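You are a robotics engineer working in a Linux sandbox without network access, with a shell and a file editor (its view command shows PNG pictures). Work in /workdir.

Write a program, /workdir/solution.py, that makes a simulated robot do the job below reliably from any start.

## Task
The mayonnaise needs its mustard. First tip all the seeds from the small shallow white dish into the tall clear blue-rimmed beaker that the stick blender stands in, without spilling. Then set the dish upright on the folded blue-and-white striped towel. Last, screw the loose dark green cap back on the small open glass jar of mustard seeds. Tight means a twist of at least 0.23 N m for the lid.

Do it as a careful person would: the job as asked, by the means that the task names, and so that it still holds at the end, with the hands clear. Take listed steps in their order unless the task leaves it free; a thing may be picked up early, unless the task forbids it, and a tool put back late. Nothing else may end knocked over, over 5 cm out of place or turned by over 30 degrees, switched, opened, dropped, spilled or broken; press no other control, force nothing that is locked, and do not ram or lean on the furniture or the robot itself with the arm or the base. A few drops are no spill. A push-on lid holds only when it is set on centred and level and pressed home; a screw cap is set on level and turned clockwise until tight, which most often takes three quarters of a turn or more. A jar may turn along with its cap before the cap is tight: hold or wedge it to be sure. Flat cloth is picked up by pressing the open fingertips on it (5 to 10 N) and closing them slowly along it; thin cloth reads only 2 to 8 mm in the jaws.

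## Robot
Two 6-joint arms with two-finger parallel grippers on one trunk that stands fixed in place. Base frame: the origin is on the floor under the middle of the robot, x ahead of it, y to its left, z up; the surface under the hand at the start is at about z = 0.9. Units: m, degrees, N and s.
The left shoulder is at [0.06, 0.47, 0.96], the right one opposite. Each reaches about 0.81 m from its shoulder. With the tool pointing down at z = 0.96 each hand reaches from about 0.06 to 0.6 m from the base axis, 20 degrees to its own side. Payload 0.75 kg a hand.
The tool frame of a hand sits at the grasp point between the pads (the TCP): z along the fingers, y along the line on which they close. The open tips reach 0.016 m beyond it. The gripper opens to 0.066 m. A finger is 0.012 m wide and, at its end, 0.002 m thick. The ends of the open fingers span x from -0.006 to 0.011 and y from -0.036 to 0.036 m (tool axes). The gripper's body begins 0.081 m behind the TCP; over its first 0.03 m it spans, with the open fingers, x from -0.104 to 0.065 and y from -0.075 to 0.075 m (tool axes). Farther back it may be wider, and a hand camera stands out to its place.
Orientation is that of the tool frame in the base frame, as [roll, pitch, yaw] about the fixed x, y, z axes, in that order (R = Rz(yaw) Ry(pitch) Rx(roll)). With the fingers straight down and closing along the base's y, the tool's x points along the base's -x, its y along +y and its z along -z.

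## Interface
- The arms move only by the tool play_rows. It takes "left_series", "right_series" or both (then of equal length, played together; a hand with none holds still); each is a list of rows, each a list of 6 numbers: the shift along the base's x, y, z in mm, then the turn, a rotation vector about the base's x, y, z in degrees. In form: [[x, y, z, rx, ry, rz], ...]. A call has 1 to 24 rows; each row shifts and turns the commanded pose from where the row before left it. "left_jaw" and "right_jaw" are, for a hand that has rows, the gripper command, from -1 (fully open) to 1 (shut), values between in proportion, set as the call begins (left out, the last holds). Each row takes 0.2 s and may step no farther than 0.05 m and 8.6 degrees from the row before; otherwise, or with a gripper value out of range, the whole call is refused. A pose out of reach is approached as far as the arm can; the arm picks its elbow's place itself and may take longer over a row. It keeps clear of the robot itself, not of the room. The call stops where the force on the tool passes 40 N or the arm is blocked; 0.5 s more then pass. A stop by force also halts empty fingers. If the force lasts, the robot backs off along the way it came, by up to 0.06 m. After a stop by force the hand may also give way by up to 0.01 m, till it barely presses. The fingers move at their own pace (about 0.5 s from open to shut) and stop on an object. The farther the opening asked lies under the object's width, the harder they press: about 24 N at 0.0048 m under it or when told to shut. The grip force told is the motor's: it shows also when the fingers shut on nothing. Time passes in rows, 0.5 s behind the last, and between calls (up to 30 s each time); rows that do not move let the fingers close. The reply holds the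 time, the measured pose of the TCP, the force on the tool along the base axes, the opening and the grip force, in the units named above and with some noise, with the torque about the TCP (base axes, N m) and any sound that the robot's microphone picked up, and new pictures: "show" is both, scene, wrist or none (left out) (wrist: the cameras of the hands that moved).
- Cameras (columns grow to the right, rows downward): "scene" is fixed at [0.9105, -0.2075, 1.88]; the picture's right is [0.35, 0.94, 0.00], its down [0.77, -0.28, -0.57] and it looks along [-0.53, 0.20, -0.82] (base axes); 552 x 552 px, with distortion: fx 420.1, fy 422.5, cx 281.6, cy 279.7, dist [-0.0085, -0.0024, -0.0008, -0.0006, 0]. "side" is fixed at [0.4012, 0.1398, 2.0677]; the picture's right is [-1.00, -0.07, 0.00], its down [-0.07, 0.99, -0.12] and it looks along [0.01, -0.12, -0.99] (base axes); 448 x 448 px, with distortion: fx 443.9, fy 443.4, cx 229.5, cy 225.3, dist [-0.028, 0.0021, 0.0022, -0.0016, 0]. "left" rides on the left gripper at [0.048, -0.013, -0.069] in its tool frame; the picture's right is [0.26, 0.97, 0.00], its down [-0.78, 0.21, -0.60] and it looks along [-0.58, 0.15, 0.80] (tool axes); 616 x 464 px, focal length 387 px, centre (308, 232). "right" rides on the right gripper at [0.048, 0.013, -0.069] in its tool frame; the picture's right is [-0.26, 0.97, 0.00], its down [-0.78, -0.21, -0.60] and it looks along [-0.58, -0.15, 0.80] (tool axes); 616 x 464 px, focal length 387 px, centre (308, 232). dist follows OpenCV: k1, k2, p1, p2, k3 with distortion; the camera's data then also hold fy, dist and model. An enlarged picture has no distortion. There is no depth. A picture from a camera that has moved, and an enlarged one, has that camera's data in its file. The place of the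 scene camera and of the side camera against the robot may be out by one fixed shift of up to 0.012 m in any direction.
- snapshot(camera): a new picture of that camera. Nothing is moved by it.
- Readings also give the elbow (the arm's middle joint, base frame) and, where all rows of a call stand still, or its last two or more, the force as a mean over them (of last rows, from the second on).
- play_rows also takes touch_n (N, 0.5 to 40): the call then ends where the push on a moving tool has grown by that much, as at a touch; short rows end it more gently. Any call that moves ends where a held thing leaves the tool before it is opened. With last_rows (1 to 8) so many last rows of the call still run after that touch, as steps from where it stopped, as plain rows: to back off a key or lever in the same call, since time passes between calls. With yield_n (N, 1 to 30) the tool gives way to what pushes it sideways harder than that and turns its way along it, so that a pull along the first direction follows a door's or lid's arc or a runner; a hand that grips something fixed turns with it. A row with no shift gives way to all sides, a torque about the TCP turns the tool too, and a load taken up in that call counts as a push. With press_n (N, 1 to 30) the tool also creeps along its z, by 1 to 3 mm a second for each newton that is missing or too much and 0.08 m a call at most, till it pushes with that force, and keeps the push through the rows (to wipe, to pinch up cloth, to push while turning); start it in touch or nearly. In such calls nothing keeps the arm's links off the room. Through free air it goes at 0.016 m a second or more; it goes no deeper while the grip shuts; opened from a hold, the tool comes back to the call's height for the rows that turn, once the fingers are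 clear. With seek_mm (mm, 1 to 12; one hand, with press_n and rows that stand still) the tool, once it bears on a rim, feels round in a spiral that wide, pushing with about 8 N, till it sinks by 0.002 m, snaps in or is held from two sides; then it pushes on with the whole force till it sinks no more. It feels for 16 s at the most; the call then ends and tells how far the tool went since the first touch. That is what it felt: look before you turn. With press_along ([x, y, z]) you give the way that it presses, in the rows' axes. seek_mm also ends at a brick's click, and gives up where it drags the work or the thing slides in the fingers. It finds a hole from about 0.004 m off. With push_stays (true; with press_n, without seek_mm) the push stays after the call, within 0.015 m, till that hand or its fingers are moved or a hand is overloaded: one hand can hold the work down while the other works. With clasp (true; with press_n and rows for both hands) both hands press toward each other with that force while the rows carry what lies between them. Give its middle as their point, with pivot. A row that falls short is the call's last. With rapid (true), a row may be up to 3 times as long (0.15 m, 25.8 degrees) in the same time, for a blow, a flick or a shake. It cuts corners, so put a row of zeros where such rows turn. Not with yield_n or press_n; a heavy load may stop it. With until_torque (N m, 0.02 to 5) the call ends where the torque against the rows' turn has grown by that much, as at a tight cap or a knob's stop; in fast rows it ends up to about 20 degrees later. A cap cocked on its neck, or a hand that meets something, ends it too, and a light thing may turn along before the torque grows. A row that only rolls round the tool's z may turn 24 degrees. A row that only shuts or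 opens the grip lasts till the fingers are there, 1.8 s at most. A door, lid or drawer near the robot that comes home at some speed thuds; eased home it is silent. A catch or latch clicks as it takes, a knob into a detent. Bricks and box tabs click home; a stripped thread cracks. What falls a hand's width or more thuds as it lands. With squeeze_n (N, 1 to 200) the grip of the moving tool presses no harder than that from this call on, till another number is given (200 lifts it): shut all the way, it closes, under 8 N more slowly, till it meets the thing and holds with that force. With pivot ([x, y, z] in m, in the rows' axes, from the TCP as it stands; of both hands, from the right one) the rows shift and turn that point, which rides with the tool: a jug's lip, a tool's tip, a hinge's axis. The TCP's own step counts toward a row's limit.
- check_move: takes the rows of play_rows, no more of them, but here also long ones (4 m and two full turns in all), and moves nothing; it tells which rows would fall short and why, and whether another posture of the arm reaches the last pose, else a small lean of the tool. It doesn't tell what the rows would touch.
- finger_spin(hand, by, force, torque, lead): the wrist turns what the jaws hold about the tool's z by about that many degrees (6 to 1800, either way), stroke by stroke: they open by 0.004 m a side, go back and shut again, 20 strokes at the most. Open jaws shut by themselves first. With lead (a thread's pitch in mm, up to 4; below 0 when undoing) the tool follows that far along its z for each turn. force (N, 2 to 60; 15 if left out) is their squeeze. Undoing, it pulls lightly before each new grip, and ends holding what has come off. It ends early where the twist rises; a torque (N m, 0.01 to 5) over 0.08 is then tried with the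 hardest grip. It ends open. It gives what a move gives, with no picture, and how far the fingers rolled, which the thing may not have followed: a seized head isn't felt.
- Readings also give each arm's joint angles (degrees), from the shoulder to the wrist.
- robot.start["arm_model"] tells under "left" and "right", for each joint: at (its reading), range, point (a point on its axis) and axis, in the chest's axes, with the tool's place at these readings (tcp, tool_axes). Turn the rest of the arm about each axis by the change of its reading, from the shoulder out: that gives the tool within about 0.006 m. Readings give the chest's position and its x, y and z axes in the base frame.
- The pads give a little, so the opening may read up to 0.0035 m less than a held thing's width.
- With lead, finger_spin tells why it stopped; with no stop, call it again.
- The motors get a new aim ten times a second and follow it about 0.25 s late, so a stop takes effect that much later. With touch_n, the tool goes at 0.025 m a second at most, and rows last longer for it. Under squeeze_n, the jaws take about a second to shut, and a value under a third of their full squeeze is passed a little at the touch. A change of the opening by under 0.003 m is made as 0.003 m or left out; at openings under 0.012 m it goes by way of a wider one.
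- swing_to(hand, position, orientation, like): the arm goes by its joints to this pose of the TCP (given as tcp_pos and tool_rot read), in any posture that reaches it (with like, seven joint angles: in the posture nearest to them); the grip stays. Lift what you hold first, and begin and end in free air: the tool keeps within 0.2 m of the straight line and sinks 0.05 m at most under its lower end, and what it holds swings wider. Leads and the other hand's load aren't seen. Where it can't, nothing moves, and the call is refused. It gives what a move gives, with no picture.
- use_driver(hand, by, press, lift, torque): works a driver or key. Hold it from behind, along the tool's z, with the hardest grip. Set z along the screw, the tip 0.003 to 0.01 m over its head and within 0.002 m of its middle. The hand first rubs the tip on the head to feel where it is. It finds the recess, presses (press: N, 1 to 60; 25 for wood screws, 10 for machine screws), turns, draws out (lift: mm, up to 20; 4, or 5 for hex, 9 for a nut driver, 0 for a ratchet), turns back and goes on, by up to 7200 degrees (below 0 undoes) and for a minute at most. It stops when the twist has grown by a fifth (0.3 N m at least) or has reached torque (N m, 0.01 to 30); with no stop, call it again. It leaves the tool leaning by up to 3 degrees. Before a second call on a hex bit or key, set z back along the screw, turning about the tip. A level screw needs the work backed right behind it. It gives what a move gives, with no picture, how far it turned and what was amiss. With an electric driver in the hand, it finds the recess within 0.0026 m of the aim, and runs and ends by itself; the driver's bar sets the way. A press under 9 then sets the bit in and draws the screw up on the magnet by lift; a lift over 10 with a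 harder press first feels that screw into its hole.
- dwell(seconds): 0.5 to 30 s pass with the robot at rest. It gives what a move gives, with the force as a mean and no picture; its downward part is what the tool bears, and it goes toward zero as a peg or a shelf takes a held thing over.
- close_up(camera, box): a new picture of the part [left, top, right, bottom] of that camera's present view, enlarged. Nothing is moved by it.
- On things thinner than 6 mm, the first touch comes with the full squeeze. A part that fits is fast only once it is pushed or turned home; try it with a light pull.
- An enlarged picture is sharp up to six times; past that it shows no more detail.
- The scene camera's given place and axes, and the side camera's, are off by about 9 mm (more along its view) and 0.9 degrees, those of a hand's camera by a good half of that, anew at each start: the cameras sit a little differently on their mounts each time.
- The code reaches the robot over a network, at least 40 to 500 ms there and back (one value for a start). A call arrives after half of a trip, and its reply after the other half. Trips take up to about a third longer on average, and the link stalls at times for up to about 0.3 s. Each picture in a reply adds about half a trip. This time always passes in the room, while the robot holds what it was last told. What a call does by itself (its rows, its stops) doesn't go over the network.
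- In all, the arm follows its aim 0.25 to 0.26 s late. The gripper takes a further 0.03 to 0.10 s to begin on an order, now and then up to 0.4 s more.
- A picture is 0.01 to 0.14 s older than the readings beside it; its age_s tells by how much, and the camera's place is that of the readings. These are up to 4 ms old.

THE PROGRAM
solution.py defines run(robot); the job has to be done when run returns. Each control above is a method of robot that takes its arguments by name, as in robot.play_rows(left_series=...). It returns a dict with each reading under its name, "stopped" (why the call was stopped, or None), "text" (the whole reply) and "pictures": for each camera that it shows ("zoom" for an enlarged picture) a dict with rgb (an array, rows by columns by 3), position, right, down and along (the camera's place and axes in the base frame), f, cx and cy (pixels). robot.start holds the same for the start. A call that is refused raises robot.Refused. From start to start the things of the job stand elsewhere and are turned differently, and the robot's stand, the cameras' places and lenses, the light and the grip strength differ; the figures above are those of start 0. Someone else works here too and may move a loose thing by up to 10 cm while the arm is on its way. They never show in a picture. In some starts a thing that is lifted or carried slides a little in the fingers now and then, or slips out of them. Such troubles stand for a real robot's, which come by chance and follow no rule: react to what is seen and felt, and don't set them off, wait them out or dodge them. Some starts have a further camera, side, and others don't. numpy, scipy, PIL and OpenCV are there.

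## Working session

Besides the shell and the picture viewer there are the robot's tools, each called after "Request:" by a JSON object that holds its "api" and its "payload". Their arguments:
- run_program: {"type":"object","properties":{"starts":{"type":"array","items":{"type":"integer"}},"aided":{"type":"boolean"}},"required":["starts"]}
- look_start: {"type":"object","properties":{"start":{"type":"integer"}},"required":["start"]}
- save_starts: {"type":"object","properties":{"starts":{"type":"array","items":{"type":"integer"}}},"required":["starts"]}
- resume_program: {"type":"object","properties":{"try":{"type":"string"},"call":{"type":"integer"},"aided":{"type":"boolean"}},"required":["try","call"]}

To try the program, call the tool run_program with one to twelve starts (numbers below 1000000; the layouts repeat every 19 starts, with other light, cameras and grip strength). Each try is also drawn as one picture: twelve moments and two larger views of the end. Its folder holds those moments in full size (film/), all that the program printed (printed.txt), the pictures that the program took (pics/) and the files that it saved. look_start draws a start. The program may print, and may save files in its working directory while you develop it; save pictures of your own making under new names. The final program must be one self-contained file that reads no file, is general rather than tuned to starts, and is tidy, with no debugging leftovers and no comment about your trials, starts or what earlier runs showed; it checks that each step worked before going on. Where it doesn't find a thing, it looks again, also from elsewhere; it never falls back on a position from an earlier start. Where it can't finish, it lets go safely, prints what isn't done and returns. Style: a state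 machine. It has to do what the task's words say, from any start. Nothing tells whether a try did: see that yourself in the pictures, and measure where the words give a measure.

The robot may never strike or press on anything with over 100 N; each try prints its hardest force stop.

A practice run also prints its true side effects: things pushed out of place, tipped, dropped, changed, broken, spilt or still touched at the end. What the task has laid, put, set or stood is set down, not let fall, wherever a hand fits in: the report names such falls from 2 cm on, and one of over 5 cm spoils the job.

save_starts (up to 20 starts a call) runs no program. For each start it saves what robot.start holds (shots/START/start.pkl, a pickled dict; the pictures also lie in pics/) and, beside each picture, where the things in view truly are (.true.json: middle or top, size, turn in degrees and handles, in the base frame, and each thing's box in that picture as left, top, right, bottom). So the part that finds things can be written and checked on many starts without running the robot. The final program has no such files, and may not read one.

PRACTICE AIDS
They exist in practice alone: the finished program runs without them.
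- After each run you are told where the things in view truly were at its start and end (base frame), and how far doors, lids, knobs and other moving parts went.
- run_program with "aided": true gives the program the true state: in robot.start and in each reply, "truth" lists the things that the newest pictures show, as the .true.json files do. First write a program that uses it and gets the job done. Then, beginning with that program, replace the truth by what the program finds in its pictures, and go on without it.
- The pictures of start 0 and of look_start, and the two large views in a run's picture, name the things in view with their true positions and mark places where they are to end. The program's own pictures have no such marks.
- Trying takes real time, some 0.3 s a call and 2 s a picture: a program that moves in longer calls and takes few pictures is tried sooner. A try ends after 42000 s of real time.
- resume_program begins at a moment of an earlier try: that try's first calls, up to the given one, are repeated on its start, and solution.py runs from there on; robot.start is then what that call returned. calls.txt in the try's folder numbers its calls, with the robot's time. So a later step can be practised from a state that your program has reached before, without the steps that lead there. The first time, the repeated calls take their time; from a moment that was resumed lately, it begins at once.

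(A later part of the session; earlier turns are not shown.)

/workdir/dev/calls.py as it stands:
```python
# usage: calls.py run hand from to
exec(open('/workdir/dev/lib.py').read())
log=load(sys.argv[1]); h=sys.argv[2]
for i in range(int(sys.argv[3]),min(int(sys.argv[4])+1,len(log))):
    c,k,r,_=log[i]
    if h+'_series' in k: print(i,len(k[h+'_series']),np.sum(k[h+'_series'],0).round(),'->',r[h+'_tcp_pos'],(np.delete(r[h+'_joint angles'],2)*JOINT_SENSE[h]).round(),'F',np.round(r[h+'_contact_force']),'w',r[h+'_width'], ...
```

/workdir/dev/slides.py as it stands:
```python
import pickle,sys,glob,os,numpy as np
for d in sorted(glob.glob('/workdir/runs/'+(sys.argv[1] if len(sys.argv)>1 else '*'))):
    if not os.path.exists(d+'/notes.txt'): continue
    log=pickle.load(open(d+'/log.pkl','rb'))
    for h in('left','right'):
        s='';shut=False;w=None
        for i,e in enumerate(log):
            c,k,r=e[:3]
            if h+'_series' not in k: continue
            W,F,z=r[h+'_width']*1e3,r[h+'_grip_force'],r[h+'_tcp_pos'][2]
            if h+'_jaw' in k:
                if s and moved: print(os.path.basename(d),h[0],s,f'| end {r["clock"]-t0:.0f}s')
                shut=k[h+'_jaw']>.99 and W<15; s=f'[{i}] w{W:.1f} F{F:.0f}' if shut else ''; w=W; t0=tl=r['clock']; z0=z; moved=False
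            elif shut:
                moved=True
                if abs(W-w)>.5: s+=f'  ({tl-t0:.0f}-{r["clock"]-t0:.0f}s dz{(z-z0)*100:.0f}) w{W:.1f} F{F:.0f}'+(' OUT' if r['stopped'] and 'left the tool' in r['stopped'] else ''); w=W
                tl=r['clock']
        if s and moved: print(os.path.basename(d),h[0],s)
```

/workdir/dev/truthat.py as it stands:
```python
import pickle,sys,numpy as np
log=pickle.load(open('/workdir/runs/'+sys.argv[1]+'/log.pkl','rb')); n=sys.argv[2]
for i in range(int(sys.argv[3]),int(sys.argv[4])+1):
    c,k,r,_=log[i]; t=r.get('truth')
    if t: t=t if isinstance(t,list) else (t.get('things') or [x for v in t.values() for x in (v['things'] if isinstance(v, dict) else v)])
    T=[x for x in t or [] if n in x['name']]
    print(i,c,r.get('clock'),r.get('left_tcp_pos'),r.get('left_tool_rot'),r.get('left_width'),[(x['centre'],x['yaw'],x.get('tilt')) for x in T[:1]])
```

```bash
cd /workdir && grep -E "HOLD_JAR|SIGHT_NECK|RELEASE_JAR|PARK" runs/017_start4/notes.txt; n=$(grep -m1 "== SIGHT_NECK" runs/017_start4/notes.txt | sed -E 's/\[([0-9]+)\].*/\1/'); python dev/calls.py 017_start4 right $((n-11)) $n | cut -c1-140;  python dev/truthat.py 017_start4 "seed jar" $((n-9)) $n | sed -E 's/ play_rows.*\[\(/ /'; python dev/slides.py '021*' 2>&1 | grep dz | cut -c1-200
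```

```text
[106] ===== HOLD_JAR t 144.400
[131] ===== SIGHT_NECK t 190.100
[302] ===== RELEASE_JAR t 415.800
[312] ===== PARK t 437.500
120 6 [-1.  1. 13.  1. -0.  0.] -> [0.467, 0.1613, 0.9692] [ 60.  52.  57.  44. -15. -44.] F [-4. -4.  2.] w 0.0417 
121 6 [ 0.  0.  0. -0. -0.  0.] -> [0.4663, 0.162, 0.9702] [ 60.  52.  57.  43. -15. -43.] F [-6. -5.  3.] w 0.0408 
122 6 [-0. -0. 20.  1. -0.  0.] -> [0.4669, 0.161, 0.9694] [ 60.  52.  57.  45. -14. -45.] F [ 2.  5. -7.] w 0.0408 
123 5 [-0.  0.  8.  0. -0.  0.] -> [0.4673, 0.1619, 0.9741] [ 60.  52.  57.  46. -14. -46.] F [-4. -2. -6.] w 0.0408 
124 5 [-1. -1. -2. -0. -0.  0.] -> [0.4672, 0.1614, 0.9726] [ 60.  52.  57.  47. -14. -47.] F [ 14.  16. -11.] w 0.0408 
125 5 [-1.  0.  5.  1. -0.  0.] -> [0.466, 0.1625, 0.9733] [ 60.  52.  57.  45. -14. -45.] F [ 10.  14. -12.] w 0.0408 
126 5 [ 1. -1.  5.  1.  0. -1.] -> [0.4661, 0.1613, 0.9783] [ 60.  51.  58.  46. -14. -45.] F [ 16.  19. -11.] w 0.0408 
127 14 [-87. -29.  -4.   1.  -0.   1.] -> [0.3819, 0.1315, 0.9812] [ 66.  38.  83.  35. -28. -31.] F [10. 20. -8.] w 0.0408 
128 5 [-2. -0. -5. -1.  0.  0.] -> [0.3798, 0.1304, 0.9787] [ 67.  38.  83.  36. -27. -33.] F [  8.  16. -10.] w 0.0408 
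129 5 [  4.   1. -27.  -1.   0.  -0.] -> [0.3806, 0.1306, 0.9804] [ 66.  38.  83.  34. -28. -31.] F [-2. -5.  4.] w 0.0408 
130 6 [ -3.   2. -10.  -1.   0.   0.] -> [0.3799, 0.1309, 0.972] [ 66.  39.  84.  34. -29. -30.] F [ 1. -1.  4.] w 0.0408 
131 6 [ 1.  0.  5.  0. -0. -0.] -> [0.3801, 0.1306, 0.9712] [ 66.  39.  84.  34. -28. -31.] F [-4. -7.  0.] w 0.0408 
122 [0.483, 0.153, 0.95], -161.0, 0)]
123 [0.484, 0.155, 0.955], -161.0, 1)]
124 [0.484, 0.154, 0.953], -161.0, 0)]
125 [0.482, 0.155, 0.954], -161.0, 0)]
126 [0.483, 0.154, 0.959], -161.0, 1)]
127 [0.401, 0.122, 0.96], -161.0, 1)]
128 [0.398, 0.121, 0.958], -161.0, 1)]
129 [0.399, 0.121, 0.959], -161.0, 1)]
130 [0.399, 0.121, 0.951], -161.0, 1)]
131 [0.399, 0.121, 0.95], -161.0, 1)]
021_start39 l [47] w8.7 F29  (17-23s dz24) w2.5 F29 | end 62s
021_start39 r [94] w8.7 F28  (0-2s dz3) w8.1 F29  (2-7s dz7) w1.9 F29  (15-17s dz2) w2.5 F29  (17-19s dz2) w3.1 F29 | end 22s
021_start40 l [40] w9.0 F33  (32-39s dz6) w7.4 F33 | end 50s
021_start41 l [41] w9.8 F18  (20-26s dz24) w9.1 F17 | end 50s
021_start42 l [40] w8.6 F26  (28-34s dz18) w7.2 F26 | end 47s
021_start42 r [80] w7.8 F26  (2-7s dz6) w3.6 F26 | end 15s
021_start44 l [47] w9.5 F33  (0-2s dz2) w8.7 F33 | end 47s
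021_start46 l [47] w7.7 F32  (29-35s dz19) w6.8 F33  (35-42s dz6) w2.3 F33 | end 54s
021_start47 l [43] w9.2 F26  (2-10s dz19) w8.5 F25  (46-47s dz2) w7.4 F26 | end 51s
```

```bash
cd /workdir && wc -l src/*.py && cat src/80_job.py
```

```text
  108 src/10_geometry.py
   97 src/15_kinematics.py
  101 src/20_view.py
  227 src/30_outline.py
   57 src/35_handcam.py
  148 src/40_finders.py
  136 src/50_world.py
   96 src/60_room.py
  200 src/65_arm.py
  152 src/70_eyes.py
  171 src/75_plans.py
  589 src/80_job.py
 2082 total
# --------------------------------------------------------------------------------------
# The job, as a state machine. Each state is a method that returns the next state.
# --------------------------------------------------------------------------------------

State = enum.Enum("State", "SURVEY PINCH_DISH CARRY_DISH POUR SET_DISH PASS_DISH CHECK_DISH HOLD_JAR SIGHT_NECK "
                           "GRIP_CAP CARRY_CAP CENTRE_CAP SEAT_CAP SCREW_CAP UNSCREW_CAP TIGHTEN_CAP RELEASE_JAR "
                           "PARK RECOVER GIVE_UP DONE")
MOST_VISITS, MOST_POURS = 14, 3
LEAST_PINCH_DEPTH = 0.008
CAP_OPENING, TIGHT, LEAST_TURN, MOST_TURN = 0.054, 0.23, 150.0, 900.0
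HELD_WIDTH = {"dish": (0.0012, 0.014), "jar": (0.036, 0.048), "cap": (0.031, 0.043)}


class Job:
    def __init__(self, robot):
        self.link, self.world = Link(robot), World()
        self.arms = {hand: Arm(hand, self.link, self.world) for hand in HANDS}
        self.left, self.right = self.arms["left"], self.arms["right"]
        self.eyes = Eyes(self.link, self.world, self.arms)
        self.dish_arm = self.left
        self.dish_is_tilted = self.dish_is_empty = self.dish_is_set = self.cap_is_on = self.cap_is_tight = False
        self.tilting = self.jar_home = self.stroke_start = self.neck_sighting = None
        self.pours, self.turned, self.idle_twist = 0, 0.0, 0.0

    def run(self, state):
        visits = collections.Counter()
        while state is not State.DONE:
            visits[state] += 1
            if visits[state] > MOST_VISITS:
                state = State.GIVE_UP
            try:
                state = getattr(self, state.name.lower())()
            except Trouble as trouble:
                print(f"{state.name}: {trouble}")
                state = State.RECOVER
        for part, done in (("tipping all the seeds into the beaker", self.dish_is_empty),
                           ("setting the dish on the towel", self.dish_is_set),
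                           ("screwing the cap tight", self.cap_is_tight)):
            print(f"{'Done' if done else 'Not done'}: {part}.")

    # ---- Steps that several states share ----

    def room(self, arm, ignore=(), width=None, load=None):
        held = [] if arm.load is None else [arm.load.name]
        body = hand_balls(arm.hand, arm.width if width is None else width, load or arm.load)
        return Room(self.world, arm.hand, body, self.arms[OTHER[arm.hand]].balls(), [*ignore, *held])

    def go_to_rest(self, arm):
        if np.abs(arm.joints_read - arm.rest).max() > 10:
            arm.travel(self.room(arm), arm.rest, within=0.03)

    def search(self, name):
        """Look for the thing with all cameras, with the free arms in one place after another."""
        for arm, swing in ((self.left, -35), (self.left, -58), (self.left, -12), (self.left, 35),
                           (self.right, 50), (self.right, 28)):
            if arm.load is None:
                arm.travel(self.room(arm), arm.rest + [swing, 12, -14, 0, 6, 0], within=0.03)
                found = self.eyes.glance(arm, name) or self.eyes.spot(name)
                if arm is self.right:
                    self.go_to_rest(arm)
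                if found:
                    return
        raise Trouble(f"the {name} is nowhere to be seen")

    def inspect(self, arm, name):
        """Have a close look at the thing with the hand's camera."""
        if arm.width < 0.06:
            arm.set_jaws(FULL_OPENING)
        for distance in (0.2, 0.26, 0.17):
            room = self.room(arm)
            middle = self.world.place(name) + PATCHES[name][0] * UP
            q = lookout(room, self.world.mount[arm.hand], middle, arm.joints, distance)
            if q is not None:
                arm.travel(room, q, within=0.02)
                if self.eyes.glance(arm, name):
                    return
                if not self.eyes.spot(name):
                    self.search(name)
        raise Trouble(f"the {arm.hand} hand gets no good look at the {name}")

    def has_moved(self, arm, name):
        before = self.world.place(name)
        if not self.eyes.glance(arm, name, 0.012):
            self.eyes.spot(name)
        return norm(self.world.place(name) - before) > 0.012

    def hover(self, arm, tool, heights, least=0.012):
        """Go to the lowest of these heights over the pose at which the hand is well clear."""
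        room = self.room(arm)
        q = postures(arm.hand, pose(np.outer(heights, UP)) @ tool)[0]
        clear = np.isfinite(room.cost(q, least))
        if not clear.any():
            raise Trouble(f"the {arm.hand} hand has no room to come down")
        arm.travel(room, q[clear.argmax()])

    @staticmethod
    def holds(arm):
        return arm.width > HELD_WIDTH[arm.load.name][0]

    def check_load(self, arm):
        """Make sure that the hand still holds its load, and see how that sits now."""
        if not self.holds(arm):
            raise Trouble(f"the {arm.load.name} isn't in the {arm.hand} hand")
        self.eyes.load_seen(arm)

    @staticmethod
    def close_on(arm, name, frame):
        """Shut the fingers softly, which centres the thing in that pose between them, then grip it hard."""
        arm.set_jaws(0, squeeze_n=2)
        arm.set_jaws(arm.width + 0.002, squeeze_n=FULL_SQUEEZE)
        arm.set_jaws(0)
        least, most = HELD_WIDTH[name]
        if not least < arm.width < most:
            raise Trouble(f"the fingers have missed the {name}")
        arm.take(name, inverse(arm.tool) @ frame)

    def put_down(self, arm, place):
        """Stand the load level on the place below it, and let go. A drooping dish is rolled level on the counter."""
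        droop = droop_of(arm.load)
        if droop:
            arm.take("dish", arm.load.taken)
            down = arm.holding_at(place)
            arm.move(shifted(down, droop * (UP + 0.8 * arm.held[:3, 0])), 0.008, within=0.002)
            arm.set_jaws(0, squeeze_n=4)
            arm.move(down, 0.004, within=0.002, tries=1)
        else:
            down = arm.holding_at(place)
            arm.move(shifted(down, 0.008 * UP), 0.012, within=0.003, tries=2)
            arm.move(down, 0.005, within=0.002, tries=1)
        self.world.set_moved(arm.load.name, pose(place))
        arm.let_go(arm.width + 0.015)

    def set_aside(self, arm, dislike):
        """Stand the load on a bare place with room round it and a low dislike, keeping it upright on the way."""
        room, droop = self.room(arm), droop_of(arm.load)
        in_hand = arm.load.taken if droop else arm.load.frame
        places = np.array([(x, y, self.world.counter_z) for x, y in PLAN[::10, ::10].reshape(-1, 2)])
        gaps = self.world.gaps_round(arm.load.name, places)
        for i in ranked(np.where(gaps > 0.012, dislike(places) - 2 * np.minimum(gaps, 0.05), np.inf), 40):
            q, _ = way_to_set_down(room, [places[i] + droop * UP], in_hand, arm.joints)
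            if q is None:
                continue
            path = level_carry(room, in_hand, arm.joints, q)
            if path is not None:
                arm.follow(path, 0.018)
            elif self.world.poured:
                arm.travel(room, q)
            else:
                continue
            self.check_load(arm)
            self.put_down(arm, places[i])
            return
        raise Trouble(f"there is no place to leave the {arm.load.name}")

    def back_off(self, arm):
        """Draw the open hand away from what it stands round: a level one backward, any other upward."""
        if self.room(arm).clearance(arm.joints) < 0.012:
            along = arm.tool[:3, 2]
            away = 0.012 * UP - 0.065 * along * [1, 1, 0] if along[2] > -0.35 else 0.03 * UP
            path = [arm.joints]
            for tool in straight(arm.tool, shifted(arm.tool, away), 0.004):
                path.append(joints_near(arm.hand, path[-1], tool))
            arm.follow(path, 0.012)

    # ---- Finding everything ----

    def survey(self):
        for arm in self.arms.values():
            if arm.hand not in self.world.mount:
                self.eyes.calibrate(arm)
        for name in [name for name in THINGS if not self.eyes.spot(name, cameras=2)]:
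            self.search(name)
        for name in ("beaker", "cap", "jar"):
            self.inspect(self.left, name)
        return State.PINCH_DISH

    # ---- The seeds and the dish ----

    def best_pinch(self, arm):
        """The grip and the posture for taking the dish, if there are any; by choice such that it can be poured."""
        room, options = self.room(arm, ["dish", "towel"], PINCH_OPENING), []
        for grip, dislike in RIM_GRIPS:
            loaded, pours = self.room(arm, ["dish"], 0.005, Load("dish", inverse(grip))), [(100, None)]
            if arm is self.left and not self.world.poured:
                pours += ways_to_pour(self.world, loaded, inverse(grip))
            pinches = ways_to_pinch(room, self.world.place("dish"), grip, arm.joints)
            options += [(dislike + a + b, grip, q, tilting, loaded) for a, q in pinches for b, tilting in pours]
        for _, grip, q, tilting, loaded in sorted(options, key=lambda option: option[0]):
            if tilting is None or level_carry(loaded, inverse(grip), q, tilting[0]) is not None:
                return grip, q
        return None, None

    def change_hands(self):
        self.go_to_rest(self.dish_arm)
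        self.dish_arm = self.arms[OTHER[self.dish_arm.hand]]
        return State.PINCH_DISH

    def pinch_dish(self):
        arm = self.dish_arm
        self.inspect(arm, "dish")
        grip, q = self.best_pinch(arm)
        if grip is None:
            return self.change_hands()
        facing = (tool_pose(arm.hand, q) @ inverse(grip))[:3, :3]

        def over_rim(height):
            return pose(self.world.place("dish") + height * UP, facing) @ grip

        self.hover(arm, over_rim(0), [0.05, 0.07, 0.1, 0.13])
        if self.has_moved(arm, "dish"):
            return State.PINCH_DISH
        arm.set_jaws(PINCH_OPENING)
        arm.move(over_rim(0.024), 0.012, within=0.002)
        if self.has_moved(arm, "dish"):
            return State.RECOVER
        arm.move(over_rim(0), 0.008, within=0.0013)
        self.close_on(arm, "dish", arm.tool @ inverse(grip))
        arm.rise(0.03, 0.008)
        self.check_pinch(arm)
        if self.world.poured:
            return State.SET_DISH
        return State.CARRY_DISH if arm is self.left else State.PASS_DISH

    def check_pinch(self, arm, least_depth=LEAST_PINCH_DEPTH):
        self.check_load(arm)
        if droop_of(arm.load) or pinch_depth(arm.load.frame) < least_depth:
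            raise Trouble("the dish has slipped in the fingers")

    def carry_dish(self):
        arm = self.left
        self.eyes.spot("beaker")
        room = self.room(arm)
        for _, self.tilting in ways_to_pour(self.world, room, arm.load.frame):
            path = level_carry(room, arm.load.frame, arm.joints, self.tilting[0])
            if path is not None:
                break
        else:
            raise Trouble("there is no way to pour with this grip")
        planned = arm.load.frame
        arm.follow(path, 0.018)
        self.check_pinch(arm)
        slid = norm(change_between(planned, arm.load.frame)[:3]) > 0.005
        return State.CARRY_DISH if self.has_moved(arm, "beaker") or slid else State.POUR

    def pour(self):
        arm = self.left
        self.dish_is_tilted = True
        arm.follow(self.tilting[:14], 0.02)
        arm.settle(self.tilting[13], 0.004, tries=2)
        self.check_pinch(arm)
        arm.follow(self.tilting[14:], 0.011, pause=6)
        self.tilt_back()
        self.check_pinch(arm, 0.0)
        self.pours += 1
        self.dish_is_empty = self.eyes.seeds_left(arm) < 1
        self.world.poured = self.dish_is_empty or self.pours == MOST_POURS
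        return State.SET_DISH if self.world.poured else State.CARRY_DISH

    def tilt_back(self):
        reached = norm(self.tilting - self.left.joints).argmin()
        self.left.follow(self.tilting[reached::-1], 0.03)
        self.dish_is_tilted = False

    def set_dish(self):
        arm = self.dish_arm
        self.check_pinch(arm, 0.0)
        self.eyes.spot("towel")
        towel = self.world.place("towel")
        inward = unit((SHOULDER[arm.hand] - towel) * [1, 1, 0])
        places = [towel + TOWEL_HEIGHT * UP + off * inward for off in np.linspace(0, 0.028, 5)]
        q, place = way_to_set_down(self.room(arm, ["towel"]), places, arm.load.frame, arm.joints)
        if q is None:
            return State.PASS_DISH
        arm.travel(self.room(arm), q)
        self.check_load(arm)
        if self.has_moved(arm, "towel"):
            return State.SET_DISH
        self.put_down(arm, place)
        arm.rise(0.045)
        return State.CHECK_DISH

    def pass_dish(self):
        """Leave the dish where the other hand can take it."""
        arm = self.dish_arm
        self.set_aside(arm, lambda places: np.max([norm(places - shoulder) for shoulder in SHOULDER.values()], axis=0))
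        arm.rise(0.045)
        return self.change_hands()

    def dish_is_on_towel(self):
        self.eyes.spot("towel")
        return norm((self.world.place("dish") - self.world.place("towel"))[:2]) < 0.04

    def check_dish(self):
        self.inspect(self.dish_arm, "dish")
        self.go_to_rest(self.dish_arm)
        self.dish_is_set = self.dish_is_on_towel()
        if not self.dish_is_set:
            return State.PINCH_DISH
        return State.PARK if self.cap_is_tight else State.HOLD_JAR

    # ---- The jar and its cap ----

    def best_hold(self):
        """The nearest place to the jar's own where the right hand can hold it for the left, and how."""
        home, options = self.world.place("jar"), []
        holding = self.room(self.right, ["jar"], FULL_OPENING)
        for distance in np.arange(0, 0.22, 0.015):
            for place in home + distance * heading(ALL_ROUND[::2] if distance else ALL_ROUND[:1]):
                gaps = self.world.gaps_round("jar", np.linspace(home, place, 9))
                if gaps.min() >= min(gaps[0], 0.012):
                    options += [(cost + self.capping_cost(place, q[-1]) + 25 * distance + (distance > 0),
                                 place, side, q[0]) for cost, side, q in ways_to_hold_jar(holding, home, place)]
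            best = min(options, key=lambda option: option[0], default=[np.inf])
            if best[0] < 25 * distance + 3.5:
                break
        if not np.isfinite(best[0]):
            raise Trouble("the jar can't be held where both hands reach it")
        return best[1:]

    def capping_cost(self, place, holding):
        """How hard the left hand's work would be with the jar held there by the right arm in that posture."""
        body, jar = hand_balls("left", CAP_OPENING), Load("jar", inverse(tool_pose("right", holding)) @ pose(place))
        over_jar, over_cap = (Room(self.world, "left", body, arm_balls("right", holding, hand_balls("right", 0.043, load)),
                                   ["jar", "cap"]) for load in (None, jar))
        cost, _ = way_to_screw(over_jar, pose(place + 0.008 * heading(azimuth_of(place - SHOULDER["left"]))))
        if np.isfinite(cost) and not self.cap_is_on:
            cost += way_to_reach_cap(over_cap, self.world.frames["cap"], self.left.rest, 0.04)[0]
        return cost

    def hold_jar(self):
        arm = self.right
        self.go_to_rest(self.left)
        self.inspect(arm, "jar")
        place, side, q = self.best_hold()
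        shift = place - self.world.place("jar")
        arm.travel(self.room(arm), q - 4 * LOWER)
        if self.has_moved(arm, "jar"):
            return State.HOLD_JAR
        arm.move(before_jar(self.world.place("jar"), side), 0.012, within=0.003)
        if self.has_moved(arm, "jar"):
            return State.HOLD_JAR
        self.jar_home = self.world.place("jar")
        arm.move(jar_grip(self.jar_home + 0.006 * UP, side), 0.012, tries=0)
        arm.move(jar_grip(self.jar_home, side), 0.006, within=0.0015)
        self.close_on(arm, "jar", pose(self.jar_home))
        if shift.any():
            self.shift_jar(shift)
        arm.set_jaws(0, bearing=0.7)
        return State.SIGHT_NECK

    def shift_jar(self, shift):
        arm, start = self.right, self.right.tool
        arm.move(shifted(start, 0.007 * UP), 0.005, within=0.003)
        arm.move(shifted(start, 0.007 * UP + shift), 0.01, within=0.003)
        arm.move(shifted(start, shift - 0.001 * UP), 0.005, within=0.002, tries=2)
        self.world.set_moved("jar", pose(arm.held[:3, 3]))

    def sight_neck(self):
        """Look at the held jar from three sides, in the posture in which the cap will be set on."""
        arm = self.left
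        self.world.set_moved("jar", self.world.frames["jar"])
        self.eyes.spot("jar")
        _, self.stroke_start = way_to_screw(self.room(arm, ["jar"], CAP_OPENING), self.world.frames["jar"])
        if self.stroke_start is None:
            raise Trouble("the left hand has no room over the jar")
        arm.set_jaws(FULL_OPENING)
        self.hover(arm, cap_grip(self.world.frames["jar"], self.stroke_start), [CAP_HOVER], 0.006)
        cap = self.eyes.cap_near(self.world.frames["jar"] @ pose(CAP_SET_ON * UP))
        self.cap_is_on = cap is not None
        if self.cap_is_on:
            self.note_jar(cap[:3, 3] - CAP_SET_ON * UP)
            return State.SCREW_CAP
        fits = []
        for roll in (0, STROKE / 2, STROKE / 2):
            arm.follow([arm.joints + roll * ROLL], 0.04)
            fits.append(fitted(self.eyes.view(arm.hand), SHAPES["jar"], self.world.frames["jar"], 0.008, 0.2))
        fits = [fit for fit in fits if fit.match > 0.6 and fit.shown > 0.3]
        if not fits:
            raise Trouble("the jar's neck doesn't show clearly")
        best = max(fits, key=lambda fit: fit.match)
        self.note_jar(np.median([fit.place for fit in fits if norm((fit.place - best.place)[:2]) < 0.0015], axis=0))
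        self.idle_twist += self.twist()
        return State.GRIP_CAP

    def note_jar(self, place):
        self.neck_sighting = self.left.joints_read, apply(inverse(self.left.tool), place)

    def sighted_jar(self):
        """The held jar's pose by the left arm's own measure, so that the errors of its joints cancel."""
        joints_read, in_tool = self.neck_sighting
        return pose(apply(tool_pose("left", joints_read + self.world.joint_errors("left")), in_tool))

    def grip_cap(self):
        arm = self.left
        self.inspect(arm, "cap")
        _, side = way_to_reach_cap(self.room(arm, ["cap"], CAP_OPENING), self.world.frames["cap"], arm.joints, 0.04)
        if side is None:
            raise Trouble("the left hand finds no way to take the cap")

        def over_cap(height):
            return shifted(cap_grip(self.world.frames["cap"], side, 0.0015), height * UP)

        self.hover(arm, over_cap(0), [0.035, 0.06, 0.1])
        if self.has_moved(arm, "cap"):
            return State.GRIP_CAP
        arm.set_jaws(CAP_OPENING)
        arm.move(over_cap(0.02), 0.012, within=0.002)
        if self.has_moved(arm, "cap"):
            return State.RECOVER
        arm.move(over_cap(0), 0.008, within=0.0015)
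        self.close_on(arm, "cap", self.world.frames["cap"])
        arm.rise(0.03)
        self.check_load(arm)
        return State.CARRY_CAP

    def carry_cap(self):
        arm = self.left
        self.hover(arm, cap_grip(self.sighted_jar(), self.stroke_start), CAP_HOVER + np.arange(0.002, 0.02, 0.006), 0.005)
        self.check_load(arm)
        return State.CENTRE_CAP

    def bring_cap_to(self, height, step, tries=0):
        """Move the held cap to this height on the jar's axis."""
        self.left.move(self.left.holding_at(apply(self.sighted_jar(), height * UP)), step, within=0.001, tries=tries)

    def cap_over_jar(self):
        """Where the held cap is, from the jar's foot."""
        self.check_load(self.left)
        return self.left.held[:3, 3] - self.sighted_jar()[:3, 3]

    def centre_cap(self):
        """Line the cap up just over the neck by the right hand's camera, which sees both from below."""
        for attempt in range(4):
            self.bring_cap_to(CAP_OVER_RIM, 0.005, tries=2)
            cap = self.cap_over_jar()
            offset = self.eyes.cap_beside_neck(cap[2])
            if offset is not None:
                self.note_jar(apply(self.sighted_jar(), cap * [1, 1, 0] - offset))
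                if norm(offset) < 0.0008 + 0.0002 * attempt:
                    break
        return State.SEAT_CAP

    def seat_cap(self):
        """Lower the cap over the neck. Where it bears on the rim instead, stir it until it drops."""
        arm = self.left
        for height, limit in ((0.094, 0.0975), (CAP_SET_ON - 0.001, 0.0945)):
            self.bring_cap_to(height, 0.003)
            cap = self.cap_over_jar()
            for radius in (0.0017, 0.0032):
                if cap[2] > limit:
                    arm.stir(radius)
                    cap = self.cap_over_jar()
            if cap[2] > limit or tilt_of(arm.held) > 8:
                self.note_jar(apply(self.sighted_jar(), np.clip(cap[2] - CAP_ON_RIM, -0.002, 0.002) * UP))
                arm.rise(CAP_OVER_RIM - height, 0.005)
                return State.CENTRE_CAP
            self.note_jar(apply(self.sighted_jar(), cap * [1, 1, 0]))
        self.cap_is_on, self.turned = True, 0.0
        return State.SCREW_CAP

    def regrip_cap(self, azimuth):
        """Let go of the cap on the jar, roll the hand to that azimuth and take it again."""
        arm, on_jar = self.left, self.sighted_jar() @ pose(CAP_SET_ON * UP)
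        arm.let_go(CAP_OPENING)
        start = postures(arm.hand, cap_grip(on_jar, azimuth))[0]
        arm.follow([arm.joints + (start - arm.joints) * ROLL], 0.04)
        cap = self.eyes.cap_near(on_jar)
        if cap is None:
            raise Trouble("the cap doesn't show on the jar")
        level = pose(apply(cap, SHAPES["cap"].height / 2 * UP) - SHAPES["cap"].height / 2 * UP)
        self.note_jar(np.r_[level[:2, 3], self.sighted_jar()[2, 3]])
        arm.move(cap_grip(level, azimuth), 0.005, within=0.0012, tries=3)
        self.close_on(arm, "cap", cap)

    def turn_cap(self, angle, **options):
        """Turn the gripped cap along its thread, clockwise from above; True if that was stopped."""
        arm, before = self.left, self.left.joints
        end = joints_near(arm.hand, before, shifted(arm.tool, -THREAD_PITCH * angle / 360 * UP))
        stopped = arm.follow([end + angle * ROLL], 0.02, pause=3, **options)
        self.turned += (arm.joints - before) @ ROLL
        return bool(stopped)

    def twist(self):
        """The torque with which the left hand turns the cap."""
        return -self.left.reading("moment") @ self.left.tool_read[:3, 2] - self.idle_twist

    def screw_cap(self):
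        self.regrip_cap(self.stroke_start)
        if self.turn_cap(STROKE, until_torque=0.15):
            return State.TIGHTEN_CAP
        if self.turned > MOST_TURN:
            raise Trouble("the cap's thread doesn't take")
        return State.SCREW_CAP

    def unscrew_cap(self):
        """Back off a cap that has jammed before it was down."""
        self.regrip_cap(self.stroke_start - STROKE)
        self.turn_cap(-STROKE)
        if self.turned > -20:
            return State.UNSCREW_CAP
        self.turned = 0.0
        return State.SCREW_CAP

    def tighten_cap(self):
        """Turn on in small steps until the twist is well over what is asked, or grows no more."""
        self.regrip_cap(self.stroke_start)
        twists = []
        while len(twists) < 30 and np.sum(np.array(twists) > TIGHT) < 9:
            self.turn_cap(2.0)
            twists.append(self.twist())
            if len(twists) > 1 and min(twists[-2:]) > 1.55 * TIGHT:
                break
        reached = max(map(min, twists, twists[1:]))
        if reached < 1.15 * TIGHT:
            return State.SCREW_CAP
        if self.turned < LEAST_TURN:
            return State.UNSCREW_CAP
        print(f"The cap is tightened with {reached:.2f} N m after {self.turned:.0f} degrees.")
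        self.cap_is_tight = True
        self.left.let_go(CAP_OPENING)
        self.left.rise(0.028)
        return State.RELEASE_JAR

    def release_jar(self):
        arm = self.right
        self.go_to_rest(self.left)
        back = (self.jar_home - arm.held[:3, 3]) * [1, 1, 0]
        if norm(back) > 0.02:
            self.shift_jar(back)
        arm.set_jaws(0, squeeze_n=2)
        arm.let_go(FULL_OPENING)
        self.back_off(arm)
        return State.PARK

    # ---- Ending, and getting out of trouble ----

    def park(self):
        for arm in self.arms.values():
            self.go_to_rest(arm)
        if self.eyes.spot("dish") and not self.dish_is_on_towel():
            self.dish_is_set = False
            return State.PINCH_DISH
        return State.DONE

    def is_lifted(self, arm):
        """Whether the hand's load would fall if it were let go."""
        name = arm.load.name
        if not self.holds(arm) or name == "jar" or (name == "cap" and self.cap_is_on):
            return False
        self.eyes.load_seen(arm)
        return arm.held[2, 3] > self.world.counter_z + self.world.support(name, arm.held[:3, 3]) + 0.006

    def free_hand(self, arm):
        """Leave what the hand holds standing safely, and draw the hand back."""
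        arm.play([arm.aim] * 4)
        if self.dish_is_tilted:
            self.tilt_back()
        if arm.load is not None:
            place, handy = arm.held[:3, 3], SHOULDER[arm.hand] + 0.36 * X
            self.world.set_moved(arm.load.name, pose([*place[:2], self.world.counter_z]))
            if self.is_lifted(arm):
                self.set_aside(arm, lambda places: norm(places - handy) + 0.7 * norm(places - place))
        arm.let_go(min(arm.width + 0.02, FULL_OPENING))
        self.back_off(arm)

    def recover(self):
        self.free_hand(self.left)
        if self.right.load is None or self.right.load.name != "jar" or not self.holds(self.right):
            self.free_hand(self.right)
            self.go_to_rest(self.right)
        if len(self.world.frames) < len(THINGS):
            return State.SURVEY
        if not self.dish_is_set:
            return State.PINCH_DISH
        if self.right.load is None:
            return State.PARK if self.cap_is_tight else State.HOLD_JAR
        return State.RELEASE_JAR if self.cap_is_tight else State.SIGHT_NECK

    def give_up(self):
        for step, arm in itertools.product((self.free_hand, self.go_to_rest), self.arms.values()):
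            try:
                step(arm)
            except Trouble as trouble:
                print(f"GIVE_UP: {trouble}")
        return State.DONE


def run(robot):
    Job(robot).run(State.SURVEY)
```

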